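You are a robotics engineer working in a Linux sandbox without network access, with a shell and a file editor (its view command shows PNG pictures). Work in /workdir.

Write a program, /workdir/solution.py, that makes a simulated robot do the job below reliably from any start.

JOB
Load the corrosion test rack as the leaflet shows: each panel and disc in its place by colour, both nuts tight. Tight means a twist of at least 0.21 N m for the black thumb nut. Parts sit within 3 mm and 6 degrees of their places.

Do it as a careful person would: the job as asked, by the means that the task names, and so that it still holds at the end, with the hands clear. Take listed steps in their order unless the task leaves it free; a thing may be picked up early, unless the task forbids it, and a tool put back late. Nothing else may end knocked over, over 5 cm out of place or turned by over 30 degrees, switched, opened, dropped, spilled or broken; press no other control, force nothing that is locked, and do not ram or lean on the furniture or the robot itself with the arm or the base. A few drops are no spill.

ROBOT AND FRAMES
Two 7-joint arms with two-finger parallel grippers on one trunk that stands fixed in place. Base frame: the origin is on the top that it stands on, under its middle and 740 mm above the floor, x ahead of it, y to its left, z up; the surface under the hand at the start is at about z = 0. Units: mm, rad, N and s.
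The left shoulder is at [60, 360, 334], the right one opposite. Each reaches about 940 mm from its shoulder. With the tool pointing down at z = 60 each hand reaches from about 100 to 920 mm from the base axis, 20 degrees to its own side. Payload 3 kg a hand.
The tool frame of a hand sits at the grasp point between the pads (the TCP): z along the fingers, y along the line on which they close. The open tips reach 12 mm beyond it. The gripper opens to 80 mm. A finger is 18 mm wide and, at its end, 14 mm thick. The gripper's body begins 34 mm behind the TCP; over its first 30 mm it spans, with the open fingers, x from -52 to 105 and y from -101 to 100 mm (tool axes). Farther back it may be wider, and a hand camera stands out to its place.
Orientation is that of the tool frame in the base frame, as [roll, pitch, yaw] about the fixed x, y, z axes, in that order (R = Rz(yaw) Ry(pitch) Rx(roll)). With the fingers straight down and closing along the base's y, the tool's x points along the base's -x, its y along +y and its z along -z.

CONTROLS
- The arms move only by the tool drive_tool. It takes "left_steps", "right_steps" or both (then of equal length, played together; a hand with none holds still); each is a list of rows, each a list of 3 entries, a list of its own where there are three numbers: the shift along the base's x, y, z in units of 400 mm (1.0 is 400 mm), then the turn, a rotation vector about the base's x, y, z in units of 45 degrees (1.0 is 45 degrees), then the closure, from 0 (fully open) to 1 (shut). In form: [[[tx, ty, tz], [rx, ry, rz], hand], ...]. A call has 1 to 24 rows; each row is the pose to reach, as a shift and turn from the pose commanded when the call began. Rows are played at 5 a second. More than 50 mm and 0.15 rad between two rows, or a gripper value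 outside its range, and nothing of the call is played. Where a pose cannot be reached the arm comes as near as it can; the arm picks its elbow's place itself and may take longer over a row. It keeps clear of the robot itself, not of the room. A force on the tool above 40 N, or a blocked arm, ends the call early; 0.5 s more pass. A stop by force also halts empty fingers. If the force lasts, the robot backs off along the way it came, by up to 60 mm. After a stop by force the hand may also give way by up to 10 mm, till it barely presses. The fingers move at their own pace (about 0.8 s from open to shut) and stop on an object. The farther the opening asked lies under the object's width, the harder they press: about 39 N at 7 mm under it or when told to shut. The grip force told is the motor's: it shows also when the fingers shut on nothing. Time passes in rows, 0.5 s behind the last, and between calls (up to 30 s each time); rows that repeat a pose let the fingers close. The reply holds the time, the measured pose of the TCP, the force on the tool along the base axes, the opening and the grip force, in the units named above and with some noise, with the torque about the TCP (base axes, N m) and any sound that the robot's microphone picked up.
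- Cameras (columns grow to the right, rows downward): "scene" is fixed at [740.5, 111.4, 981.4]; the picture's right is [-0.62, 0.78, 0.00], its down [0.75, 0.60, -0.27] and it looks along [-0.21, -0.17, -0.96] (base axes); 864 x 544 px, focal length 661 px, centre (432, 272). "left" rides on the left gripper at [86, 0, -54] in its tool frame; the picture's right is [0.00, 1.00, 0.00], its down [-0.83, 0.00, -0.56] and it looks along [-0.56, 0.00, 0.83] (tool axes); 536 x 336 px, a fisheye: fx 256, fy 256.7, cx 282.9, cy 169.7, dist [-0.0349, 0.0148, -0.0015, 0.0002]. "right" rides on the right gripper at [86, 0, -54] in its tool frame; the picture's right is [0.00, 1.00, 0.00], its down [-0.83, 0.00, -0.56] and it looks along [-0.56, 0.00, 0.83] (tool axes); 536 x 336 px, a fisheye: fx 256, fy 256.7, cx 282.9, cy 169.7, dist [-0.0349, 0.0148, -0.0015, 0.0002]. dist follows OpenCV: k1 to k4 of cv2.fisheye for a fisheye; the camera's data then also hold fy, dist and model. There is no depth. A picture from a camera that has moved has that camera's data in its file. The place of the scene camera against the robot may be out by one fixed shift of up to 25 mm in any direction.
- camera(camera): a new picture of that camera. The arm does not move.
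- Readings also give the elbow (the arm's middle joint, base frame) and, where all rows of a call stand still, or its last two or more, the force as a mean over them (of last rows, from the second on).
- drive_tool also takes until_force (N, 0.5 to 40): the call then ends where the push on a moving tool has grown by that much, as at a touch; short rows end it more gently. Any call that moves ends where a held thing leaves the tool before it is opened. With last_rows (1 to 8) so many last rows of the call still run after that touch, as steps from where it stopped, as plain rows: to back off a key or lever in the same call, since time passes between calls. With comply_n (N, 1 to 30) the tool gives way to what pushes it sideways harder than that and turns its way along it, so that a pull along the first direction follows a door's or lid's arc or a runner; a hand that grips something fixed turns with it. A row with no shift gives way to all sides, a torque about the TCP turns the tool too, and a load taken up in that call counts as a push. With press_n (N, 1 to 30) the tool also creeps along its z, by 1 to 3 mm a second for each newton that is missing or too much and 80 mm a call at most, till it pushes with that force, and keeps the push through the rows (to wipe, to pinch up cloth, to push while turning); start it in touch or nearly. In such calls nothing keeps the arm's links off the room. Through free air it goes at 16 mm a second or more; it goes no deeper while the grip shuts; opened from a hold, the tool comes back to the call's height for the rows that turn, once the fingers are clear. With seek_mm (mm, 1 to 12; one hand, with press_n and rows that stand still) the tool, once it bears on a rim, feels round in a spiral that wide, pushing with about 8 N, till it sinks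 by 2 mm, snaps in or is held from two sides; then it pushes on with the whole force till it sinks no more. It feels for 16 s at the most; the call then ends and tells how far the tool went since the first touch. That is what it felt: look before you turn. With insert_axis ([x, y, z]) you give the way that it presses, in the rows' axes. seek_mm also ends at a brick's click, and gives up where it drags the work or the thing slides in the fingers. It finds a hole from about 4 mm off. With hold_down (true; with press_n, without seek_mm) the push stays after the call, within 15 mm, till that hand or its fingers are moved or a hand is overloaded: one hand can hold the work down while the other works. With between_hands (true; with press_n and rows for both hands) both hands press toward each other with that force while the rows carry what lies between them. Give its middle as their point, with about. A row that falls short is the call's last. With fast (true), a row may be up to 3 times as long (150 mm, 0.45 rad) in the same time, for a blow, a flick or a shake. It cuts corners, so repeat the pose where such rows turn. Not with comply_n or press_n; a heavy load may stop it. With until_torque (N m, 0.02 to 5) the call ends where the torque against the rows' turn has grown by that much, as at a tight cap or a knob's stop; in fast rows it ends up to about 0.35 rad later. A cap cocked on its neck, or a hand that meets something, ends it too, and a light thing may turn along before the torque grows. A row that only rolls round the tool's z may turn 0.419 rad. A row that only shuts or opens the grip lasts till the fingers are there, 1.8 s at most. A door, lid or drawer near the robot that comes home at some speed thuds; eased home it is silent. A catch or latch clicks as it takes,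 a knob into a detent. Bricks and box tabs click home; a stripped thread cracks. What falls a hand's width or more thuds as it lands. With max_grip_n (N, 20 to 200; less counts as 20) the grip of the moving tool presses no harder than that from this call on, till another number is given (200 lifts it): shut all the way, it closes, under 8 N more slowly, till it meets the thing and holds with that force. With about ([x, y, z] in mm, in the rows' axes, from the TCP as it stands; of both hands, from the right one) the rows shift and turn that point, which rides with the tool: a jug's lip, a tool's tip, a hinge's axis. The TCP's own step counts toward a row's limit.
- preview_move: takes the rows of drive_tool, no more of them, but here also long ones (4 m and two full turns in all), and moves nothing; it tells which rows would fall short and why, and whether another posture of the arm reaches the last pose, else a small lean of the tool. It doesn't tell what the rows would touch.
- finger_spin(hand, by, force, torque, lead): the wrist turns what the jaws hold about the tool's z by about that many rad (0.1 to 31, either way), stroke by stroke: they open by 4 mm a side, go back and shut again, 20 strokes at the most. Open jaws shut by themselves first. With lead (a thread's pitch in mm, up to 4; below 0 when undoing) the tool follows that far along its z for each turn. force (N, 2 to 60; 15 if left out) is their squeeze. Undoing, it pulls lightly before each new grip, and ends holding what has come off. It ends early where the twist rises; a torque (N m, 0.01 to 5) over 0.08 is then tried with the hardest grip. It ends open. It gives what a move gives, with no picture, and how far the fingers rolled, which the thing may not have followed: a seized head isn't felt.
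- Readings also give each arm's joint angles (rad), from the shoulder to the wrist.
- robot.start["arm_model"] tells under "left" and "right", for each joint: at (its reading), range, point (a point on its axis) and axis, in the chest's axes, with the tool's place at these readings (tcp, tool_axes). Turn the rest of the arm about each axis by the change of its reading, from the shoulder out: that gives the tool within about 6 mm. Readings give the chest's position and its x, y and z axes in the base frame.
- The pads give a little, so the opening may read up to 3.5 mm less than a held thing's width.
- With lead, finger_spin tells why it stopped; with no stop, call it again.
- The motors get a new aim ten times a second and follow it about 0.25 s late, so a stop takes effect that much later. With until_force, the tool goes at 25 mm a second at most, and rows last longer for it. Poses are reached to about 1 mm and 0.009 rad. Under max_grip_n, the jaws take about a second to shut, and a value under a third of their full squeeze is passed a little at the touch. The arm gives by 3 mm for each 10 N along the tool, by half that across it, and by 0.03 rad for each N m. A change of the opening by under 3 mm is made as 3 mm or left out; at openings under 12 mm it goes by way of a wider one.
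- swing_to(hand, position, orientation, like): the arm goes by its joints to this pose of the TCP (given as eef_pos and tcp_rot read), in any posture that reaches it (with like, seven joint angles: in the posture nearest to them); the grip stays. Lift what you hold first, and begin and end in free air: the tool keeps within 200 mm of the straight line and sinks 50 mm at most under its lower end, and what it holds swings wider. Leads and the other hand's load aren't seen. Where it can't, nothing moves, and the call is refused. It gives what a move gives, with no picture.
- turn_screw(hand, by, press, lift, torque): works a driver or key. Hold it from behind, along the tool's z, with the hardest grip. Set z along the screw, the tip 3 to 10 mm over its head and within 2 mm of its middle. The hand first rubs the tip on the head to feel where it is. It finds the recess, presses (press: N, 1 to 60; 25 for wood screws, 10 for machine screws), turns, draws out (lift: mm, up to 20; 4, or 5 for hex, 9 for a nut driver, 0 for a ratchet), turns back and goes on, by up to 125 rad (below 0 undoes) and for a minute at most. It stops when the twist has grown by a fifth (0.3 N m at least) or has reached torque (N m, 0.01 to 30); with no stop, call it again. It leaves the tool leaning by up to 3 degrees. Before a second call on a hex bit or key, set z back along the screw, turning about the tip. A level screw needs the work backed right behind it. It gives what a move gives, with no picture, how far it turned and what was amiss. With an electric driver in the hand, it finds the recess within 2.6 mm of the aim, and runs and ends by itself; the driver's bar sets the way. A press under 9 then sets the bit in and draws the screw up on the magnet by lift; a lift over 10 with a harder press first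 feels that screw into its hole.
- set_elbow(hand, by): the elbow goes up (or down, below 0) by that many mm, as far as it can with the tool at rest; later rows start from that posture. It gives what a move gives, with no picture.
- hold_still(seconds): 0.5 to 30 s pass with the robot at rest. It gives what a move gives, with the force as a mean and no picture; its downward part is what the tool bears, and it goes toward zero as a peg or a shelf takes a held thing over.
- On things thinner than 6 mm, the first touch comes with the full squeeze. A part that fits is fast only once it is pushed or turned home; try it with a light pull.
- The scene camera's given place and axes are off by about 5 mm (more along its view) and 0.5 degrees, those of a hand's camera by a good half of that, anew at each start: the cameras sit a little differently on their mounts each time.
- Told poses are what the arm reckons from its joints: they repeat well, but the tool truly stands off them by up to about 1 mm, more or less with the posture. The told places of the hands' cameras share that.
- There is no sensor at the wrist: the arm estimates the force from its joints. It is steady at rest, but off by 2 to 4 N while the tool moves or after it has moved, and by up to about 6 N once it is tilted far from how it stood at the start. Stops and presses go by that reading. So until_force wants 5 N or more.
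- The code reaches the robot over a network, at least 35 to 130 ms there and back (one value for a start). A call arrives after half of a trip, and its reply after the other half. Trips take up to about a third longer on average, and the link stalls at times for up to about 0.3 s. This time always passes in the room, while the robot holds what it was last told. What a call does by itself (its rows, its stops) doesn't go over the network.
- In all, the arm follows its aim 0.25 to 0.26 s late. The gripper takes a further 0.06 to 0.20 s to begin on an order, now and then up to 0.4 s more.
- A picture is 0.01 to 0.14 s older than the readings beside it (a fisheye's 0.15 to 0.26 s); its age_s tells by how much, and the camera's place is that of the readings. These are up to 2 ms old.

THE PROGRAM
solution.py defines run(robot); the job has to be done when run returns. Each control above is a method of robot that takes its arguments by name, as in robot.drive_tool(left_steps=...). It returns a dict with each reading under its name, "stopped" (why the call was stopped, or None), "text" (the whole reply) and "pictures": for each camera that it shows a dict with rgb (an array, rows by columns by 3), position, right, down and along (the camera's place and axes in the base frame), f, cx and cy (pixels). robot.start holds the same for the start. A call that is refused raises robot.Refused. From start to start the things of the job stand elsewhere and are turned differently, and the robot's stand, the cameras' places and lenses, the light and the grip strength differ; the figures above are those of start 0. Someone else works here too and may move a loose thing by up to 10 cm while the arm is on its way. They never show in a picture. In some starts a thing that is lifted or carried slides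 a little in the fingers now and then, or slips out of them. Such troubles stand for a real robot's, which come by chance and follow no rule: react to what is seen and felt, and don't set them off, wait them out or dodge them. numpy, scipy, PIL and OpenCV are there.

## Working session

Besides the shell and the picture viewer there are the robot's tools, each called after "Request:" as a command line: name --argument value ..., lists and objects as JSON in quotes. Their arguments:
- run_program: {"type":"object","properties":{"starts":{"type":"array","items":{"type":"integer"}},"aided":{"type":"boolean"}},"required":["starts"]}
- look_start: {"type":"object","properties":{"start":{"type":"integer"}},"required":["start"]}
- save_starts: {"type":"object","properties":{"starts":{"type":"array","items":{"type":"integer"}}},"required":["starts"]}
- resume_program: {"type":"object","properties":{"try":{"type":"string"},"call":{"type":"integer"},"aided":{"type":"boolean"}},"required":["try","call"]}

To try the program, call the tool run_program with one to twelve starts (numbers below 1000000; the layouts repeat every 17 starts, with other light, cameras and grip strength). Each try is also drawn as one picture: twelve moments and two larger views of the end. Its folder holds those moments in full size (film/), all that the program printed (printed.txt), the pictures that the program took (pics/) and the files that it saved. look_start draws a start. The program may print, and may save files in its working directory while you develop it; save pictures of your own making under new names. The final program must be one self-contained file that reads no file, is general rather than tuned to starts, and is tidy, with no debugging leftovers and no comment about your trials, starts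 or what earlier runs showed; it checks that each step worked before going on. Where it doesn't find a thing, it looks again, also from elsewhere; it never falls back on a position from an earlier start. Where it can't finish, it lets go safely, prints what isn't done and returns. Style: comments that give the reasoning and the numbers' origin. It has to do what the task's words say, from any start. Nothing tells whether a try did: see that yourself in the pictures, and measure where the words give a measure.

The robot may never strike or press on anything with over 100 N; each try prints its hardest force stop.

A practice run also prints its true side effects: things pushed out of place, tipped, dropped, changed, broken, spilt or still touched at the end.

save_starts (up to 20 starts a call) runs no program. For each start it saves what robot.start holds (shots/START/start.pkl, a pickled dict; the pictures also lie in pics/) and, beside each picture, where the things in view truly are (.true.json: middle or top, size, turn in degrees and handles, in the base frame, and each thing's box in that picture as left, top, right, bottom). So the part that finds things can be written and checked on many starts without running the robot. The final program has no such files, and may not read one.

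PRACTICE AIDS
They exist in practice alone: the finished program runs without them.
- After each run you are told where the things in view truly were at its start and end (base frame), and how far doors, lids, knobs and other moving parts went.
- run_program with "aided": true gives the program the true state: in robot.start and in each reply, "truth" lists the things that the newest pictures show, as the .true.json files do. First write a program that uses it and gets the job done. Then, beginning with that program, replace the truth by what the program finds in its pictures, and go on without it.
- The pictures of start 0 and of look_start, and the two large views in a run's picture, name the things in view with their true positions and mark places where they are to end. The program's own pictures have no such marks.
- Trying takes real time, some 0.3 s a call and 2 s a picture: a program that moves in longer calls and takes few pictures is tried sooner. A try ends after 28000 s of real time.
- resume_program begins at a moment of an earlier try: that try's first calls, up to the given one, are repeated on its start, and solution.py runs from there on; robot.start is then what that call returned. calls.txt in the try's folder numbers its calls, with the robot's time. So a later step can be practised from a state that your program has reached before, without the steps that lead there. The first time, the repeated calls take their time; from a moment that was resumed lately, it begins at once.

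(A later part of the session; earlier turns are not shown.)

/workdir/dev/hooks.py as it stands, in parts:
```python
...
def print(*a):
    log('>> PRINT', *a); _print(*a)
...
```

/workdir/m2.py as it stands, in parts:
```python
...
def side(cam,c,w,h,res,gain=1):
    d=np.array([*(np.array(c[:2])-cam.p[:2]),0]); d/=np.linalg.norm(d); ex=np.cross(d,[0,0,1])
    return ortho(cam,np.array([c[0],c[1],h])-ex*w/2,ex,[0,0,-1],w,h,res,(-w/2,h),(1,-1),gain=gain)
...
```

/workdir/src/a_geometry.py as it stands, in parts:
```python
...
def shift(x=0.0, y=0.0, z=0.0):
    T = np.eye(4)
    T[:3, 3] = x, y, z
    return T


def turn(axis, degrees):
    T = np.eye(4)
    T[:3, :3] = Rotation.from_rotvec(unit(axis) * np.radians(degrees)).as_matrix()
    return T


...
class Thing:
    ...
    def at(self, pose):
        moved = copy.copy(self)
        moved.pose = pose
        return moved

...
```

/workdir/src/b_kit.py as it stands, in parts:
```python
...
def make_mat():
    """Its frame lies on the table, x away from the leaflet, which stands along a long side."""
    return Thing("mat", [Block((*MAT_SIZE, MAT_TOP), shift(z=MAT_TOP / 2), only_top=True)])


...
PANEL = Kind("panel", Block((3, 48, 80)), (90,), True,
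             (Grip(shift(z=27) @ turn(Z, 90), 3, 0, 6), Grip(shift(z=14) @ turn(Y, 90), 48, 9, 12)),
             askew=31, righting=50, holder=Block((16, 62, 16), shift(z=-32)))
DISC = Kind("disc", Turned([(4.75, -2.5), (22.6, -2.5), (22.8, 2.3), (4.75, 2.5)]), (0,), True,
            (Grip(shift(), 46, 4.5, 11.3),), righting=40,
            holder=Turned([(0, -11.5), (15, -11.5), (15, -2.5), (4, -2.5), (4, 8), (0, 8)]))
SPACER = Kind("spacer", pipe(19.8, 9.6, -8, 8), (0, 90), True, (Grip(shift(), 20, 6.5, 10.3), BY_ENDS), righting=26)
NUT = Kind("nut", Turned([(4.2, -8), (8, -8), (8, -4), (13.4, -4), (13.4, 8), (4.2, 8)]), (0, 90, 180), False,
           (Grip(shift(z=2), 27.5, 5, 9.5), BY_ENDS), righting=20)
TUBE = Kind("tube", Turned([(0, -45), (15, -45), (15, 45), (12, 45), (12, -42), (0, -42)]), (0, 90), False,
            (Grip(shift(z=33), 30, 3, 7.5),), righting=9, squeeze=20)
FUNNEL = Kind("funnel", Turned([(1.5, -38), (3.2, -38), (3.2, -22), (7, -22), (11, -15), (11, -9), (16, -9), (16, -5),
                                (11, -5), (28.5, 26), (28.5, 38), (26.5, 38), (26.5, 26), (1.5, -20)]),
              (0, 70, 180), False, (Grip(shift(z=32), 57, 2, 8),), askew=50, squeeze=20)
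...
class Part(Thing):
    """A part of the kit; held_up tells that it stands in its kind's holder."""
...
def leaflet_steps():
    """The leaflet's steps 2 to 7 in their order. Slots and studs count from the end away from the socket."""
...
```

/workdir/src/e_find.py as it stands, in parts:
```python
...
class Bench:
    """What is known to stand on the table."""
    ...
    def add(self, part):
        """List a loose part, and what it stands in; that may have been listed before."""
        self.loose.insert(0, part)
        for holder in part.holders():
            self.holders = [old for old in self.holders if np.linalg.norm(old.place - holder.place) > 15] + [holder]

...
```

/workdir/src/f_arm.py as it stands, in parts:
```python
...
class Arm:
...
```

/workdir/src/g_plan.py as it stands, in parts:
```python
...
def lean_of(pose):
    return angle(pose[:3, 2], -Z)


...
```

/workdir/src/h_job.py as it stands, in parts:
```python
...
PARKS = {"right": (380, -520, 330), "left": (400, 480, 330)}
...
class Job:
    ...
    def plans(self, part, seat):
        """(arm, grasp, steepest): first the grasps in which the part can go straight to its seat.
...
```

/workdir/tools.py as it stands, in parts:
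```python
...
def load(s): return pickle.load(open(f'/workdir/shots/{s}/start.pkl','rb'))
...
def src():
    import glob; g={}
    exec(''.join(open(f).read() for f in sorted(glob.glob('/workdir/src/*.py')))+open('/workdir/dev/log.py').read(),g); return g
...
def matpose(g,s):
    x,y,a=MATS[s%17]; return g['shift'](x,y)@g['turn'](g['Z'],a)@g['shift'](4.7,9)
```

```bash
cd /workdir; sed -n 330,640p src/h_job.py
```

```text
    def let_go(self, arm, axis, by=45):
        arm.held = None
        arm.jaws(arm.width + RELEASE)
        arm.drive([arm.aim] * 2)
        arm.move(shift(*(by * axis)) @ arm.aim, pace=15)

    def set_down(self, arm, steepest=181):
        """Put the held part on a free spot of the mat, and see how it has come to rest."""
        space, spots = Space(self.bench), free_spots(self.bench, arm.pose[:3, 3])
        for pose, rest in itertools.islice(self.set_downs(arm, arm.held, arm.width, spots, steepest, space), 40):
            path = self.route(arm, raised(pose, 20), pose)
            if path:
                break
        else:
            raise Hopeless(f"there is no place to put the {arm.held.name} down")
        self.travel(arm, path)
        arm.move(raised(pose, -2), pace=4, until_force=6)
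        self.check_grip(arm)
        # A panel that topples lies on the lower finger, which has to be drawn out lengthwise.
        self.let_go(arm, -arm.pose[:3, 2] if rest.kind is PANEL else Z)
        part = self.inspect(rest)
        if part is None:
            raise Mishap(f"the {rest.name} didn't stay where it was put", rest.place)
        self.bench.add(part)

    def hand_over(self, giver):
        """Pass the held part to the other hand, which takes it as it is to be fitted; returns that arm."""
        taker = self.other(giver)
        for pose, grasp in itertools.islice(self.passings(giver, giver.held, Space(self.bench)), 12):
            path = self.route(giver, pose)
            if path:
                self.travel(giver, path)
                path = self.route(taker, grasp.pose @ shift(z=-70), grasp.pose)
                if path:
                    break
        else:
            raise Mishap(f"the hands can't pass the {giver.held.name}")
        taker.opening = grasp.opening
        self.travel(taker, path)
        taken = not taker.move(grasp.pose, pace=8, until_force=TOUCH) and self.pinch(taker, grasp)
        if not taken:
            taker.move(path[-1])
            raise Mishap(f"the other hand missed the {giver.held.name}")
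        self.let_go(giver, -giver.pose[:3, 2], 70)
        return taker

    # ---- fitting

    def sight(self, arm):
        """One picture for how the part lies in the fingers and where the rack is; tells whether that was seen."""
        bench, view = self.bench, self.look(arm)
        held = arm.held.at(arm.pose @ arm.held.pose)
        # Between flat pads it can slide along them and turn about the line on which they close.
        # Of that a panel, which is edge-on, shows only how far it has sunk.
        free = 0 if held.kind is PANEL else 1
        slips = [x * arm.pose[:3, 0] + z * arm.pose[:3, 2] for x in range(-6 * free, 6 * free + 1) for z in range(-4, 10)]
        tries = [slide(held.at(arm.pose @ turn(Y, degrees) @ arm.held.pose), [view], np.array(slips))
                 for degrees in range(-24 * free, 24 * free + 1, 4)]
        known = prior(arm.pose, (0.1 + 2 * free, 0.5, 1 + free), (1, 0.1 + 4 * free, 1))
        tries = [fit(start, [view], known) for start in (held, max(tries, key=score)[0])]
        stayed, slid = (agreement(part, [view]) for part in tries)
        held = tries[int(slid > stayed + 0.04)]
        arm.held = held.at(inv(arm.pose) @ held.pose)

        others = [held, *bench.parts()]
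        rack = slide(bench.rack, [view], grid(4, 1), others)[0]
        rack = fit(rack, [view], prior(np.eye(4), (5, 5, 0.7), (0.15, 0.15, 2)), others)
        if agreement(rack, [view], others) < RACK_SEEN:
            return False
        bench.rack = rack.at(levelled(rack.pose))
        return True

    def insert(self, arm, seat):
        """Bring the held part over its seat, lower it in, and leave the hand there."""
        for attempt in range(4):
            for pose, over in self.seatings(arm, arm.held, arm.width, seat, Space(self.bench)):
                near = np.linalg.norm(twist_to(arm.aim, over) * [1, 1, 1, 60, 60, 60]) < 40
                path = [over] if near else self.route(arm, over)
                if path:
                    break
            else:
                raise Mishap(f"the hand can't bring the {seat.name}")
            self.travel(arm, path)
            if not self.sight(arm):
                self.locate_rack()
            elif self.lower(arm, seat, pose, attempt):
                return
        raise Mishap(f"the {seat.name} won't go in")

    def lower(self, arm, seat, planned, attempt):
        """Feel the held part into its seat, and tell whether it went in; if not, the hand backs out."""
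        goal = self.bench.rack.pose @ seat.part.pose
        axis, is_panel = goal[:3, 2], seat.part.kind is PANEL
        home = min((goal @ turn(Z, degrees) @ inv(arm.held.pose) for degrees in range(0, 360, 180 if is_panel else 1)),
                   key=lambda pose: np.linalg.norm(twist_to(planned, pose)[3:]))
        height = Space(self.bench).lowest(home, axis, seat, arm.width + RELEASE)
        if height is None:
            return False

        def at(entry):
            return goal @ entry @ inv(goal) @ home

        def sunk():
            return seat.way - (arm.pose[:3, 3] - home[:3, 3]) @ axis

        def feel(entry, pace, force=TOUCH):
            stopped = arm.move(at(entry), pace=pace, until_force=force)
            self.check_grip(arm)
            return stopped

        end = shift(z=height or -1.5)
        if is_panel:
            # The slot is 1.1 mm wider than the panel is thick. Rubbing round for it would turn the
            # panel between the pads, so the corner hops across till it goes down unhindered.
            for aside in map(shift, (0, 0.8, -0.8, 1.6, -1.6, 2.4, -2.4)):
                self.follow(arm, at(aside @ seat.entry(-5)), pace=10)
                if not feel(aside @ seat.entry(7), 2.5) or (at(seat.entry(4)) - arm.pose)[:3, 3] @ axis > 0:
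                    # Along to the slot's end and a little beyond, upright against it, and back to the middle.
                    for inset, degrees in ((-2 - attempt, 14), (-2 - attempt, 0), (0, 0)):
                        feel(aside @ seat.entry(7, inset, degrees), 3, 2 * TOUCH)
                    feel(aside @ end, 4)
                    break
        else:
            self.follow(arm, at(seat.entry(-3)), pace=10)
            feel(end, 5)
            if sunk() < seat.least:
                arm.drive([arm.aim] * 3, press_n=PUSH, seek_mm=4 + attempt, insert_axis=(-axis).tolist())
                self.check_grip(arm)
        if sunk() < seat.least:
            self.follow(arm, shift(*((max(sunk(), 0) + 10) * axis)) @ arm.aim, pace=10)
            return False
        return True

    def tighten(self, arm):
        """Run the nut down its stud, and go on until it is measured to be tight."""
        arm.held = None
        arm.jaws(arm.width + RELEASE)
        arm.move(tool(arm.aim[:3, 3], heading(-arm.aim[:3, 0])))
        for _ in range(10):
            # It goes down by about 1.5 mm a turn, and a call lasts for some three turns.
            arm.note(self.robot.finger_spin(hand=arm.side, by=31, lead=1.5, force=15, torque=NUT_TWIST))
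            arm.aim = arm.pose
            twists = []
            while arm.reply["stopped"] or 0 < len(twists) < 3 or len(twists) < 9 and max(twists, default=0) > 0.15:
                twists.append(self.wrench(arm))
                if sum(twist > NUT_TWIST for twist in twists) > 1:
                    return
        raise Hopeless("a nut doesn't get tight")

    def wrench(self, arm):
        """Twist the nut on by 10 degrees with the hardest grip; returns the torque that it withstood.

        The reading is off by up to 0.1 N m after each move, but stays so while only the jaws open.
        The pads slip on the ribs at about 0.5 N m, so this can't overdo it.
        """
        start = arm.aim
        arm.jaws(0)
        arm.drive([nudge(start, np.r_[0, 0, 0, 0, 0, -np.radians(degrees)]) for degrees in (2, 4, 6, 8, 10, 10)])
        loaded = arm.torque
        arm.jaws(arm.width + RELEASE + 4)
        arm.drive([arm.aim] * 2)
        twist = loaded - arm.torque
        arm.move(start)
        return twist

    def standing(self, seat, views):
        """The seat's part as the views show it, there or stuck higher up; its likeness, and whether it is home."""
        part = seat.part.at(self.bench.rack.pose @ seat.part.pose)
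        others = [thing for thing in self.bench.things() if not np.allclose(thing.pose, part.pose)]
        tries = [slide(part, views, shifts, others)[0]
                 for shifts in (grid(1, 1), np.arange(0, seat.way + 5)[:, None] * part.axis)]
        tries = [fit(start, views, prior(np.eye(4), (1, 1, 1.5), (2, 2, 2)), others) for start in tries]
        low, high = (likeness(seen, views, others) for seen in tries)
        seen, like = (tries[1], high) if high > low + 0.1 else (tries[0], low)
        # The task allows 3 mm and 6 degrees.
        return seen, like, (seen.place - part.place) @ part.axis < 2.8 and angle(seen.axis, part.axis) < 6

    def check_seat(self, arm, seat):
        """See that the part has stayed where it was let go, and has sunk all the way."""
        place = apply(self.bench.rack.pose, seat.part.place)
        views = [] if seat.part.kind is PANEL else [self.look(arm)]
        seen, like, home = self.standing(seat, views)
        if like < SEEN or not home:
            seen, like, home = self.standing(seat, views + self.views_round(place, 170))
        # It was felt to go in, so a poor likeness alone doesn't prove it gone.
        if like > LIKELY and home:
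            return
        if seat.part.kind is NUT and like > LIKELY:
            raise Hopeless(f"the {seat.name} is tight before it is down")
        if like > SEEN:
            self.bench.add(seen)
        raise Mishap(f"the {seat.name} isn't home", place)

    # ---- the steps

    def recover(self, mishap, seat):
        """Empty the hands and find what went astray; tells whether it has fallen home by itself."""
        for arm in self.arms:
            if arm.held is not None:
                self.set_down(arm)
        if mishap.place is not None and self.missing():
            place = apply(self.bench.rack.pose, seat.part.place)
            if seat is self.todo[0] and np.linalg.norm((place - mishap.place)[:2]) < 40:
                seen, like, home = self.standing(seat, self.views_round(place, 170))
                if like > SURE:
                    if home and seat.part.kind is not NUT:
                        return True
                    self.bench.add(seen)
            if self.missing():
                self.search(mishap.place)
        return False

    def persist(self, step, seat):
        """Try a step again and again until it tells that it is done."""
        mishap = None
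        for _ in range(12):
            try:
                if mishap and self.recover(mishap, seat):
                    return
                mishap = None
                if step(seat):
                    return
            except Mishap as new:
                print(f"Trying again: {new}.")
                mishap = new if new.place is not None or not mishap else mishap
        raise Hopeless(f"the {seat.name} failed time and again")

    def make_room(self, seat):
        """Move one part out of the way that the panels would shut in; tells whether none is left."""
        bench = self.bench
        panels = [later.part for later in self.todo if later.part.kind is PANEL]
        for part in bench.loose:
            if not part.held_up and bench.rack.distance(part.place, 130) < 130:
                own = next(later for later in self.todo if later.part.kind is part.kind)
                bench.fitted = panels
                shut_in = next(self.plans(part, own), None) is None
                bench.fitted = []
                if shut_in and next(self.plans(part, own), None):
                    self.set_down(self.pick(part, own)[0])
                    return False
        return True

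    def fill(self, seat):
        """Fit a part in the seat, or only stand it up first; tells whether it is fitted."""
        arm, steepest = self.pick(self.choose(seat), seat)
        if steepest is not None:
            if seat.part.kind is not PANEL:
                self.set_down(arm, steepest)
                return False
            arm = self.hand_over(arm)
        self.insert(arm, seat)
        if seat.part.kind is NUT:
            self.tighten(arm)
        self.let_go(arm, (self.bench.rack.pose @ seat.part.pose)[:3, 2])
        self.check_seat(arm, seat)
        return True

    def review(self):
        """Put back on the list what later work has unseated; the nuts hold all that is on the studs."""
        views = self.views_round(self.bench.rack.place + 70 * Z, 250)
        for seat in list(self.done):
            if seat.part.kind in (PANEL, TUBE, FUNNEL):
                _, like, home = self.standing(seat, views)
                if like < LIKELY or like > SEEN and not home:
                    self.bench.fitted.remove(seat.part)
                    self.done.remove(seat)
                    self.todo.append(seat)

    def work_off(self):
        while self.todo:
            self.persist(self.fill, self.todo[0])
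            self.done.append(self.todo.pop(0))
            self.bench.fitted.append(self.done[-1].part)

    def run(self):
        self.survey()
        self.persist(self.make_room, self.todo[0])
        self.work_off()
        self.review()
        self.work_off()

    def leave(self):
        """Let go of what is still held, on the mat or else just over the nearest top, and take the hands away."""
        for arm in self.arms:
            if arm.held is not None:
                with suppress(Mishap, Hopeless):
                    self.set_down(arm)
            if arm.held is not None:
                arm.move(raised(arm.aim, -arm.aim[2, 3]), pace=5, until_force=TOUCH)
                self.let_go(arm, Z)
        for arm in self.arms:
            self.park(arm)


def run(robot):
    job = Job(robot)
    try:
        job.run()
    except (Hopeless, Mishap, robot.Refused) as trouble:
        print(f"Stopped: {trouble}. Not done: {', '.join(seat.name for seat in job.todo) or 'the last look'}.")
    job.leave()
```

```bash
cd /workdir; cat tp.py; cat dev/log.py dev/hooks.py; cat bm.py; cat build.sh; cat show.py mix.py
```

```text
# offline planner test on the true layouts
from tools import *
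import sys,time,glob,types
g=src(); globals().update(g)
def world(s):
    st=load(s); rb=types.SimpleNamespace(start=st); job=Job.__new__(Job); job.robot=rb; job.arms=[Arm(rb,k) for k in PARKS]
    M=matpose(g,s); b=job.bench=Bench(make_mat().at(M),[a.shoulder for a in job.arms]); b.rack=b.rack.at(M@shift(-39.7,1)); job.todo=list(leaflet_steps()); d={}
    for f in glob.glob(f'shots/{s}/pics/*.true.json'):
        for t in json.load(open(f))['things']: d[(t['name'],tuple(np.round(t['centre'])))]=t
    yaw=MATS[s][2]
    for t in d.values():
        w=t['name'].split(); kind={'disc':DISC,'spacer':SPACER,'panel':PANEL}[w[-1]]; col='white' if kind is SPACER else w[0]
        p=Part(kind,col,shift(*t['centre'])@turn(Z,yaw)@turn(Y,90 if t['tilt']>45 and kind is SPACER else 0),kind is not SPACER); b.loose.append(p)
        if p.held_up: b.holders.append(p.holder())
    return job
if __name__=='__main__':
  for s in map(int,sys.argv[1:]):
    job=world(s); b=job.bench; out=[]
    M=b.mat.pose
    b.loose+=[Part(NUT,'black',M@shift(140,0,16)),Part(NUT,'black',M@shift(140,60,16)),Part(TUBE,'collector',M@shift(120,430,15)@turn(Z,s*67)@turn(Y,90)),Part(FUNNEL,'orange',M@shift(70,201,47))]
    for seat in job.todo:
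        c=[p for p in b.loose if (p.kind,p.colour)==(seat.part.kind,seat.part.colour)]
        if c:
            p=min(c,key=lambda p:p.tilt>20); t=time.time(); r=next(job.plans(p,seat),None); t=time.time()-t
            out.append(f'{p.kind.name[:2]}:'+('NONE' if r is None else f'{r[0].side[0]}{lean_of(r[1].pose):.0f}'+('' if r[2] is None else f'S{r[2]:.0f}'))+(f'({t:.0f}s)' if t>2 else ''))
            b.loose.remove(p)
        b.fitted.append(seat.part)
    print(s,' '.join(out),flush=True)


import pickle, time, os
_LOG = open('log.txt', 'w', buffering=1) if os.path.basename(os.getcwd()) != 'workdir' else None
def log(*a):
    _LOG.write(" ".join(map(str, a)) + "\n") if _LOG else None
class Spy:
    def __init__(s, robot):
        s._r = robot; s.start = robot.start; s.Refused = robot.Refused; s.n = 0; s.gaps = {}; s.truth = robot.start.get('truth'); s.t = 0
    def __getattr__(s, name):
        f = getattr(s._r, name)
        def call(**kw):
            s.n += 1
            try: r = f(**kw)
            except s.Refused as e:
                log(f'#{s.n} {name} REFUSED', e); raise
            if r.get('truth'): s.truth = r['truth']
            s.t = r.get('t', s.t)
            if name == 'camera':
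                p = dict(r['pictures'][kw['camera']]); p['truth'] = r.get('truth'); p['gap'] = getattr(s, 'gaps', {}).get(kw['camera']); p['side'] = kw['camera']
                p['jpg'] = cv2.imencode('.png', p.pop('rgb'))[1]
                pickle.dump(p, open(f'p{s.n:03d}.pkl', 'wb')); log(f'#{s.n} camera {kw["camera"]}')
                return r
            if 'left_finger_gap' in r: s.gaps = {k: r[k + '_finger_gap'] for k in ('left', 'right')}
            h = kw.get('hand') or ('left' if 'left_steps' in kw else 'right')
            o = ' '.join(f'{k}={np.round(v, 2).tolist() if not isinstance(v, (str, bool)) else v}' for k, v in kw.items() if not k.endswith('_steps') and k != 'hand')
            if h + '_eef_pos' in r:
                extra = {k: v for k, v in r.items() if (not k.startswith(('left', 'right', 'chest', 'stop')) and k not in ('t', 'text', 'pictures', 'truth', 'stopped'))}
                why = (r["stopped"] or "").split("; the commanded")[0].replace('the force on the tool changed by as much as was asked', 'TOUCH').replace(f' ({h} hand)', '')
                log(f'#{s.n} t{r["t"]:.0f} {name[:5]} {h[0]} n{len(kw.get(h + "_steps", []))} {o} p{r[h + "_eef_pos"]} F{r[h + "_contact_force"]} T{r[h + "_torque"][2]} e{[round(x) for x in r[h + "_elbow"]]} gap{r[h + "_finger_gap"]}/{r[h + "_gripper_force"]:.0f} {why} {extra or ""}')
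            elif 'fall short' in r['text']: log(f'#{s.n} {name} {r["text"][:160]}')
            return r
        return call
def fmt(T):
    return f'[{T[0,3]:.1f} {T[1,3]:.1f} {T[2,3]:.1f}] z[{T[0,2]:.2f} {T[1,2]:.2f} {T[2,2]:.2f}] h{heading(T[:3,0]):.1f}'
def ftw(t): return f'{t[:3].round(2)} {np.degrees(t[3:]).round(2)}'


import traceback
def _wrap(owner, name, after):
    f = getattr(owner, name) if not isinstance(owner, dict) else owner[name]
    def g(*a, **k):
        t = time.process_time()
        try: r = f(*a, **k)
        except (Mishap, Hopeless) as e:
            log(f'>> {name} raised {e}'); raise
        try: after(r, time.process_time() - t, *a, **k)
        except Exception: log(traceback.format_exc())
        return r
    if isinstance(owner, dict): owner[name] = g
    else: setattr(owner, name, g)
def _p(p): return None if p is None else f'{p.name} {fmt(p.pose)}' + (' H' if getattr(p, 'held_up', 0) else '')
def _th(job, arm):
    T = [t for t in (job.robot.truth or []) if arm.held.kind.name in t['name']]
    c = apply(arm.pose, arm.held.place)
    if not T: return ''
    t = min(T, key=lambda t: np.linalg.norm(np.array(t['centre']) - c))
    return f"TRUE held {apply(inv(arm.pose), t['centre']).round(1)} tilt {t.get('tilt')}" if np.linalg.norm(np.array(t['centre']) - c) < 20 else ''
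_G = globals(); _last = {}
def _keep(key):
    def f(r, *a, **k): _last.setdefault(key, []).append(r); del _last[key][:-4]
    return f
_wrap(_G, 'likeness', _keep('like')); _wrap(_G, 'agreement', _keep('agree'))
_L = lambda k, n: ' '.join(f'{x:.2f}' for x in _last.get(k, [])[-n:])
_wrap(_G, 'find_parts', lambda r, t, kind, colour, *a, **k: log(f'>> find {colour} {kind.name} {t:.0f}s', '; '.join(f'{l:.2f} {p.place.round().astype(int).tolist()} t{p.tilt:.0f}' + 'H' * p.held_up for p, l in r if l > 0.3 or p is r[0][0])))
_wrap(_G, 'find_flat', lambda r, t, *a, **k: log(f'>> flat {t:.0f}s', _p(r[0]), round(r[1], 2)))
_wrap(_G, 'calibrate', lambda r, t, *a, **k: log('>> mount', ftw(twist_to(np.eye(4), r[0])), _p(r[1])))
_wrap(Job, 'inspect', lambda r, t, job, part: log('>> inspect', _p(part), '->', _p(r)))
_wrap(Job, 'pick', lambda r, t, job, part, seat: log(f'>> PICKED {t:.0f}s', _p(part), r[0].side, 'stage', r[1], 'held', fmt(r[0].held.pose)))
_wrap(Job, 'sight', lambda r, t, job, arm: log('>> sight', fmt(arm.held.pose), 'agree', _L('agree', 3), r, _p(job.bench.rack), _th(job, arm)))
_wrap(Job, 'standing', lambda r, t, job, seat, views: views and log('>> SEATED', seat.name, len(views), ftw(twist_to(job.bench.rack.pose @ seat.part.pose, r[0].pose)), _L('like', 2), r[2]))
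_wrap(Job, 'recognise', lambda r, t, job, part, views, listed: log('>> recognise', _p(part), '->', fmt(r.pose), _L('like', 1)))
_wrap(Job, 'lower', lambda r, t, job, arm, seat, *a: log('>> LOWER', seat.name, r))
_wrap(Job, 'hand_over', lambda r, t, job, arm: log('>> HANDED', r.side, fmt(r.held.pose)))
_wrap(Job, 'wrench', lambda r, t, job, arm: log('>> twist', round(r, 2)))
_wrap(_G, 'gaping', lambda r, t, *a: log('>> gaping', round(r, 2), _L('agree', 2)))
_wrap(Job, 'set_down', lambda r, t, job, arm, *s: log('>> SET DOWN', _p(job.bench.loose[0])))
_look = Job.look
def _look2(job, arm):
    v = _look(job, arm); b = job.bench
    pickle.dump(dict(mount=arm.mount, cast=arm.cast, holders=[(h.name, h.pose) for h in b.holders], tool=arm.pose, gap=arm.gap, mat=b.mat.pose, rack=b.rack.pose, held=None if arm.held is None else (arm.held.kind.name, arm.held.colour, arm.held.pose),
                     loose=[(p.kind.name, p.colour, p.pose, p.held_up) for p in b.loose], fitted=[(p.kind.name, p.colour, p.pose) for p in b.fitted]), open(f's{job.robot.n:03d}.pkl', 'wb'))
    return v
Job.look = _look2
_print = print
def print(*a):
    log('>> PRINT', *a); _print(*a)
_run = run
def run(robot):
    try: _run(Spy(robot))
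    except Exception:
        log(traceback.format_exc()); _print(traceback.format_exc()[-700:])
# benchmark data: survey pictures of earlier runs with calibrated mounts + truth
from tools import *
import glob, os, sys, time
g=src(); globals().update(g)
KINDS={k.name:k for k in (PANEL,DISC,SPACER,NUT,TUBE,FUNNEL,CUP)}
SH=[np.array((60,360,334)),np.array((60,-360,334))]
def survey(run, upto=None):
    s=int(run.split('start')[1])
    if run.startswith('009'):
        vs=views_of(g,run); mo=pk('mounts9.pkl')[s]
        b=Bench(make_mat().at(matpose(g,s)),SH); b.rack=b.rack.at(matpose(g,s)@shift(-39.7,1))
    else:
        N=sorted(int(f.split('/p')[-1][:-4]) for f in glob.glob(f'runs/{run}/p*.pkl')); vs=[]; mo={}
        L=open(f'runs/{run}/log.txt').read().split('\n'); k=next((i for i,l in enumerate(L) if l.startswith('>> find')),len(L))
        last=max(int(l[1:].split()[0]) for l in L[:k] if l.startswith('#'))
        for n in N:
            if not os.path.exists(f'runs/{run}/s{n:03d}.pkl'): continue
            st=pk(f'runs/{run}/s{n:03d}.pkl'); p=pk(f'runs/{run}/p{n:03d}.pkl'); mo[p['side']]=st['mount']
            if n<=(upto or last):
                p=pic(f'runs/{run}/p{n:03d}.pkl'); v=View(p); v.side=p['side']; v.n=n; v.hand=[PALM.at(st['tool']),make_fingers(st['gap']).at(st['tool'])]; vs.append(v)
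        if os.path.exists(f'runs/{run}/mounts.pkl'): mo=pk(f'runs/{run}/mounts.pkl')
        b=Bench(make_mat().at(matpose(g,s)),SH); b.rack=b.rack.at(matpose(g,s)@shift(-39.7,1))
    for v in vs: v.pose=v.told@mo[v.side]; v.bench=b
    return s,vs,b
def true_parts(s):
    out=[]
    for t in truth(s%17):
        n=t['name'].split(); kind=KINDS[n[-1]]; c='white' if kind is SPACER else n[0]; T=shift(*t['centre'])
        if kind is PANEL: T=T@turn(Z,t['yaw']-90)
        if kind is SPACER and t.get('tilt',0)>45: T=T@turn(Z,t['yaw']+90)@turn(Y,90)
        out.append(Part(kind,c,T,kind is not SPACER))
    return out
RUNS=[f'009_start{s}' for s in (35,36,37,38,39,40,41,48,49)]+[f'015_start{s}' for s in (0,52,64,65,66,67)]
def cast_from(views,b):
    P=apply(b.mat.pose,list(itertools.product(range(-130,131,12),range(-325,326,12),[8.5])))
    return np.median(np.vstack([sample(v.chroma(),v.project(P[v.sees(P,[],[b.rack])])) for v in views]),0)
_survey=survey
def survey(run,upto=None):
    s,vs,b=_survey(run,upto)
    for side in ('left','right'):
        own=[v for v in vs if v.side==side]; c=b.cast(own[:3])
        for v in own: v.cast=c
    return s,vs,b
#!/bin/bash
# usage: build.sh [extra files]
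cd /workdir; cat src/*.py "$@" > solution.py; python3 -m py_compile solution.py
# show.py RUN N... [-o] : montage of hand pictures (call numbers; negative = from the end); -o overlays the believed state
from tools import *
import sys,glob
g=src(); globals().update(g)
KINDS={k.name:k for k in (PANEL,DISC,SPACER,NUT,TUBE,FUNNEL,CUP)}
def state(run,n):
    p=pic(f'runs/{run}/p{n:03d}.pkl'); s=pk(f'runs/{run}/s{n:03d}.pkl'); v=View(p,s['mount']); v.tool=s['tool']
    b=Bench(make_mat().at(s['mat']),[np.array((60,360,334)),np.array((60,-360,334))]); b.rack=b.rack.at(s['rack'])
    v.hand=[PALM.at(s['tool']),make_fingers(s['gap']).at(s['tool'])]
    b.loose=[Part(KINDS[k],c,T,h) for k,c,T,h in s['loose']]; b.fitted=[Part(KINDS[k],c,T) for k,c,T in s['fitted']]; b.holders=[h for q in b.loose for h in q.holders()]; v.cast=s.get('cast',0.0)
    v.held=s['held'] and Part(KINDS[s['held'][0]],s['held'][1],s['tool']@s['held'][2]); v.bench=b; v.n=n
    return v
def numbers(run): return sorted(int(f.split('/p')[-1][:-4]) for f in glob.glob(f'runs/{run}/p*.pkl'))
if __name__=='__main__':
    run=sys.argv[1]; a=[x for x in sys.argv[2:] if x[0]!='-' or x[1].isdigit()]; N=numbers(run); ims=[]
    sc=1.5 if '-b' in sys.argv else 1
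    for x in map(int,a):
        v=state(run,N[x] if x<0 else min(N,key=lambda n:abs(n-x)))
        im=overlay(v,[v.bench.rack,*v.bench.parts()]+([v.held] if v.held else []),sc=2) if '-o' in sys.argv else np.ascontiguousarray(v.rgb[::-1,::-1])
        im=cv2.resize(im,(int(536*sc),int(336*sc)),interpolation=cv2.INTER_AREA); cv2.putText(im,str(v.n),(5,18),0,0.6,(255,255,0),2); ims.append(im)
    montage(ims,'m.png',2 if sc>1 or len(ims)==4 else min(3,len(ims)),1)
# mix.py run:N ... [-o] [-b]: montage across runs
import sys; from show import *
ims=[]; sc=1.5 if '-b' in sys.argv else 1
for a in sys.argv[1:]:
    if a[0]=='-': continue
    r,n=a.split(':'); run=[d.split('/')[-1] for d in glob.glob('runs/'+r.replace('_','_start'))][0]; N=numbers(run); v=state(run,min(N,key=lambda k:abs(k-int(n))))
    im=overlay(v,[v.bench.rack,*v.bench.parts()]+([v.held] if v.held else []),sc=2) if '-o' in sys.argv else np.ascontiguousarray(v.rgb[::-1,::-1])
    im=cv2.resize(im,(int(536*sc),int(336*sc)),interpolation=cv2.INTER_AREA); cv2.putText(im,f'{r}:{v.n}',(5,18),0,0.6,(255,255,0),2); ims.append(im)
montage(ims,'m.png',2 if sc>1 or len(ims)==4 else min(3,len(ims)),1)
```

```bash
cd /workdir; cat > tp.py <<'EOF'
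# offline planner test on the true layouts
from tools import *
import sys,time,glob,types
g=src(); globals().update(g)
def world(s):
    st=load(s); rb=types.SimpleNamespace(start=st); job=Job.__new__(Job); job.robot=rb; job.arms=[Arm(rb,k) for k in PARKS]
    M=matpose(g,s); b=job.bench=Bench(make_mat().at(M),[a.shoulder for a in job.arms]); b.rack=b.rack.at(M@shift(-39.7,1)); job.todo=list(leaflet_steps()); job.done=[]; job.shunned=[]; job.parked=set(); d={}
    for f in glob.glob(f'shots/{s}/pics/*.true.json'):
        for t in json.load(open(f))['things']: d[(t['name'],tuple(np.round(t['centre'])))]=t
    for t in d.values():
        w=t['name'].split(); kind={'disc':DISC,'spacer':SPACER,'panel':PANEL}[w[-1]]; col='white' if kind is SPACER else w[0]
        T=shift(*t['centre'])
        if kind is PANEL: T=T@turn(Z,t['yaw']-90)
        if kind is SPACER and t.get('tilt',0)>45: T=T@turn(Z,t['yaw']+90)@turn(Y,90)
        b.add(Part(kind,col,T,kind is not SPACER))
    return job
def tag(p,r,t): return f'{p.kind.name[:2]}:'+('NONE' if r is None else f'{r[0].side[0]}{lean_of(r[1].pose):.0f}'+('' if r[2] is None else f'S{r[2]:.0f}'))+(f'({t:.0f}s)' if t>2 else '')
if __name__=='__main__':
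  for s in map(int,sys.argv[1:]):
    job=world(s); b=job.bench; out=[]
    M=b.mat.pose
    b.loose+=[Part(NUT,'black',M@shift(140,0,16)),Part(NUT,'black',M@shift(140,60,16)),Part(TUBE,'white',M@shift(120,430,15)@turn(Z,s*67)@turn(Y,90)),Part(FUNNEL,'orange',M@shift(70,201,47))]
    for seat in job.todo:
        c=[p for p in b.loose if (p.kind,p.colour)==(seat.part.kind,seat.part.colour)]
        if c:
            p=min(c,key=lambda p:p.tilt>20); t=time.time(); r=next(job.plans(p,seat),None); t=time.time()-t
            out.append(tag(p,r,t))
            b.loose.remove(p)
        b.fitted.append(seat.part)
    print(s,' '.join(out),flush=True)
EOF
(timeout 500 python3 tp.py 0 1 2 3 4 5 6 7 8 > o1.txt 2>&1 &  timeout 500 python3 tp.py 9 10 11 12 13 14 15 16 > o2.txt 2>&1; wait); cat o1.txt o2.txt
```

```text
0 pa:l0 pa:l0 pa:l0 pa:l0 di:r0 di:r0 sp:r0 sp:r0 di:r0 di:r0 sp:r0 sp:r0 di:r0 di:r0 sp:r0 sp:r37S80 nu:l0 nu:l0 tu:l37S80 fu:l0
1 pa:r0 pa:r0 pa:r0 pa:r0 di:r0 di:r0 sp:r0 sp:r0 di:r0 di:r0 sp:r0 sp:r0 di:r0 di:r0 sp:r0 sp:r0 nu:l0 nu:l0 tu:NONE fu:l8
2 pa:r8 pa:r0 pa:r0 pa:r0 di:r0 di:r0 sp:r0 sp:r0 di:r0 di:r0 sp:r0 sp:r0 di:r0 di:r0 sp:r0 sp:r0 nu:l0 nu:l0 tu:NONE fu:l8
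3 pa:l0 pa:l0 pa:l0 pa:l0 di:r0 di:r0 sp:r0 sp:r0 di:r0 di:r0 sp:r0 sp:r0 di:r0 di:r8 sp:r0 sp:r0 nu:r0 nu:r0 tu:l37S80 fu:l0
4 pa:l0 pa:l0 pa:l0 pa:l0 di:r0 di:r0 sp:r0 sp:r0 di:r8 di:r0 sp:r0 sp:r0 di:r0 di:r0 sp:r0 sp:r0 nu:r0 nu:r0 tu:l37S80 fu:l0
5 pa:r0 pa:r0 pa:r0 pa:r0 di:r0 di:r0 sp:r0 sp:r0 di:r0 di:r0 sp:l0 sp:r0 di:r0 di:r0 sp:l0 sp:r0 nu:l0 nu:l0 tu:l45S80 fu:l8
6 pa:l0 pa:l0 pa:l0 pa:l0 di:r0 di:r0 sp:r0 sp:r0 di:r8 di:r0 sp:r0 sp:r0 di:r0 di:r0 sp:r0 sp:r0 nu:r0 nu:r0 tu:l30S80 fu:l0
7 pa:r0 pa:r0 pa:r0 pa:r0 di:r0 di:r0 sp:r0 sp:r0 di:r0 di:r0 sp:r0 sp:r0 di:r0 di:r0 sp:r0 sp:r23S80 nu:l0 nu:l0 tu:NONE fu:l8
8 pa:r0 pa:r0 pa:r0 pa:r0 di:r0 di:r0 sp:l0 sp:r0 di:r0 di:r0 sp:r0 sp:r0 di:r0 di:r0 sp:r0 sp:r0 nu:l0 nu:l0 tu:NONE fu:l8
9 pa:r8 pa:r0 pa:r0 pa:r0 di:r0 di:r0 sp:r0 sp:r0 di:r0 di:r0 sp:r0 sp:r0 di:r0 di:r0 sp:r0 sp:r0 nu:l0 nu:l0 tu:NONE fu:l8
10 pa:l0 pa:l0 pa:l0 pa:l0 di:r0 di:r0 sp:r0 sp:r0 di:r8 di:r0 sp:r0 sp:r0 di:r0 di:r0 sp:r0 sp:r0 nu:r0 nu:r0 tu:l37S80 fu:l0
11 pa:l0 pa:l0 pa:l0 pa:l0 di:r0 di:r0 sp:r0 sp:r0 di:r0 di:r0 sp:r0 sp:r0 di:r0 di:r0 sp:r0 sp:r0 nu:l0 nu:l0 tu:l37S80 fu:l0
12 pa:r0 pa:r0 pa:r0 pa:r0 di:r0 di:r0 sp:r0 sp:r0 di:r0 di:r0 sp:r0 sp:r0 di:r0 di:r0 sp:r0 sp:r0 nu:l0 nu:l0 tu:NONE fu:l8
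13 pa:l0 pa:l0 pa:l0 pa:l0 di:r0 di:r0 sp:r0 sp:r0 di:r0 di:r0 sp:r0 sp:r0 di:r0 di:r0 sp:r0 sp:r8 nu:l0 nu:l0 tu:l22S80 fu:l0
14 pa:r8 pa:l0 pa:r0 pa:r0 di:r0 di:r0 sp:r0 sp:r0 di:r0 di:r0 sp:r0 sp:r0 di:r0 di:r0 sp:r0 sp:l15S80 nu:l0 nu:l0 tu:NONE fu:l0
15 pa:l0 pa:l0 pa:l0 pa:l0 di:r0 di:r0 sp:r0 sp:r0 di:r0 di:r0 sp:r0 sp:r0 di:r0 di:r8 sp:r0 sp:r38S80 nu:r0 nu:r0 tu:l30S80 fu:l0
16 pa:r8 pa:l0 pa:r0 pa:r0 di:r0 di:r0 sp:r0 sp:r0 di:r0 di:r0 sp:r0 sp:r0 di:r0 di:r0 sp:r0 sp:NONE nu:l0 nu:l0 tu:l37S80 fu:l0
```

```bash
cd /workdir; ./build.sh dev/log.py dev/hooks.py
```

```text
(no output)
```

Request:
run_program --starts '[0,52]' --aided true

```text
start 0: the program ran to its end; ended at 1568 s after 689 calls; force stops 0; side effects: none; picture: runs/020_start0/film.png
truly, at the start (base frame, mm): steel disc middle [465.0, -246.0, 20.0], turned 90.0 degrees; nylon spacer middle [400.0, -403.0, 8.0], turned -45.0 degrees; copper disc middle [390.0, -312.0, 20.0], turned 90.0 degrees; nylon spacer middle [548.0, -297.0, 16.0], turned -133.0 degrees; brass disc middle [390.0, -180.0, 20.0], turned 90.0 degrees; nylon spacer middle [651.0, -318.0, 16.0], turned -135.0 degrees; steel disc middle [465.0, -312.0, 20.0], turned 90.0 degrees; nylon spacer middle [579.0, -349.0, 16.0], turned -101.0 degrees; copper disc middle [465.0, -180.0, 20.0], turned 90.0 degrees; nylon spacer middle [684.0, -247.0, 9.0], turned -86.0 degrees; brass disc middle [390.0, -246.0, 20.0], turned 90.0 degrees; nylon spacer middle [585.0, -242.0, 16.0], turned 155.0 degrees; red scribed panel middle [385.0, 300.0, 48.0], turned 90.0 degrees; white scribed panel middle [460.0, 215.0, 48.0], turned 90.0 degrees; blue scribed panel middle [385.0, 215.0, 48.0], turned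 90.0 degrees; green scribed panel middle [460.0, 300.0, 48.0], turned 90.0 degrees
truly, at the end (base frame, mm): steel disc middle [492.0, -89.0, 40.0], turned 127.0 degrees; copper disc middle [495.0, -6.0, 40.0], turned 152.0 degrees; nylon spacer middle [495.0, -6.0, 72.0], turned -65.0 degrees; brass disc middle [495.0, -6.0, 82.0], turned 147.0 degrees; steel disc middle [495.0, -7.0, 61.0], turned 179.0 degrees; copper disc middle [492.0, -89.0, 82.0], turned 117.0 degrees; nylon spacer middle [495.0, -6.0, 93.0], turned 88.0 degrees; brass disc middle [493.0, -90.0, 61.0], turned 116.0 degrees; nylon spacer middle [493.0, -90.0, 93.0], turned -168.0 degrees; red scribed panel middle [403.0, -88.0, 69.0], turned 88.0 degrees; white scribed panel middle [405.0, -24.0, 69.0], turned 88.0 degrees; blue scribed panel middle [407.0, 40.0, 69.0], turned 88.0 degrees; green scribed panel middle [409.0, 104.0, 69.0], turned 88.0 degrees; collector tube middle [497.0, 90.0, 71.0], turned 93.0 degrees; fog funnel middle [497.0, 91.0, 124.0], turned 62.0 degrees; black thumb nut middle [495.0, -7.0, 109.0], turned -161.0 degrees
Trying again: the green panel slipped out of the fingers.
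Trying again: the steel disc slipped out of the fingers.
Trying again: the orange funnel slipped out of the fingers.
Trying again: the jaws didn't shut on the orange funnel.
Trying again: the jaws didn't shut on the orange funnel.
Trying again: the jaws didn't shut on the orange funnel.

start 52: the program ran to its end; ended at 466 s after 499 calls; force stops 0; side effects: none; picture: runs/020_start52/film.png
truly, at the start (base frame, mm): steel disc middle [573.0, -199.0, 20.0], turned 135.0 degrees; nylon spacer middle [590.0, -350.0, 8.0], turned -154.0 degrees; copper disc middle [567.0, -298.0, 20.0], turned 135.0 degrees; nylon spacer middle [645.0, -47.0, 16.0], turned 153.0 degrees; brass disc middle [474.0, -205.0, 20.0], turned 135.0 degrees; nylon spacer middle [722.0, -305.0, 8.0], turned 141.0 degrees; steel disc middle [620.0, -245.0, 20.0], turned 135.0 degrees; nylon spacer middle [678.0, -2.0, 8.0], turned 56.0 degrees; copper disc middle [527.0, -152.0, 20.0], turned 135.0 degrees; nylon spacer middle [696.0, -59.0, 16.0], turned 111.0 degrees; brass disc middle [520.0, -252.0, 20.0], turned 135.0 degrees; nylon spacer middle [724.0, -181.0, 16.0], turned 132.0 degrees; red scribed panel middle [131.0, 131.0, 48.0], turned 135.0 degrees; white scribed panel middle [244.0, 124.0, 48.0], turned 135.0 degrees; blue scribed panel middle [191.0, 71.0, 48.0], turned 135.0 degrees; green scribed panel middle [184.0, 184.0, 48.0], turned 135.0 degrees
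truly, at the end (base frame, mm): steel disc middle [573.0, -199.0, 20.0], turned 135.0 degrees; nylon spacer middle [590.0, -350.0, 8.0], turned -154.0 degrees; copper disc middle [567.0, -298.0, 20.0], turned 135.0 degrees; nylon spacer middle [645.0, -47.0, 16.0], turned 153.0 degrees; brass disc middle [474.0, -205.0, 20.0], turned 135.0 degrees; nylon spacer middle [722.0, -305.0, 8.0], turned 141.0 degrees; steel disc middle [620.0, -245.0, 20.0], turned 135.0 degrees; nylon spacer middle [678.0, -2.0, 8.0], turned 56.0 degrees; copper disc middle [527.0, -152.0, 20.0], turned 135.0 degrees; nylon spacer middle [696.0, -59.0, 16.0], turned 111.0 degrees; brass disc middle [520.0, -252.0, 20.0], turned 135.0 degrees; nylon spacer middle [724.0, -181.0, 16.0], turned 132.0 degrees; red scribed panel middle [422.0, -125.0, 69.0], turned 135.0 degrees; white scribed panel middle [244.0, 124.0, 48.0], turned 135.0 degrees; blue scribed panel middle [191.0, 71.0, 48.0], turned 135.0 degrees; green scribed panel middle [184.0, 184.0, 48.0], turned 135.0 degrees
Stopped: row 1 steps farther than a row can; nothing moved. Not done: white panel in slot 2, blue panel in slot 3, green panel in slot 4, steel disc on stud 1, copper disc on stud 2, white spacer on stud 1, white spacer on stud 2, brass disc on stud 1, steel disc on stud 2, white spacer on stud 1, white spacer on stud 2, copper disc on stud 1, brass disc on stud 2, white spacer on stud 1, white spacer on stud 2, black nut on stud 1, black nut on stud 2, tube in the socket, funnel on the tube.
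"solution.py", line 1143, in move
    return self.drive(rows[1:] + rows[-1:], **options)
           ~~~~~~~~~~^^^^^^^^^^^^^^^^^^^^^^^^^^^^^^^^^
  File "solution.py", line 1128, in drive
    self.note(self.robot.drive_tool(**{self.side + "_steps": self.rows(now)}, **options))
              ~~~~~~~~~~~~~~~~~~~~~^^^^^^^^^^^^^^^^^^^^^^^^^^^^^^^^^^^^^^^^^^^^^^^^^^^^^
  File "solution.py", line 1953, in call
    try: r = f(**kw)
             ~^^^^^^
           ~~~~~~~~~~~~^^
Refused: row 1 steps farther than a row can; nothing moved
```

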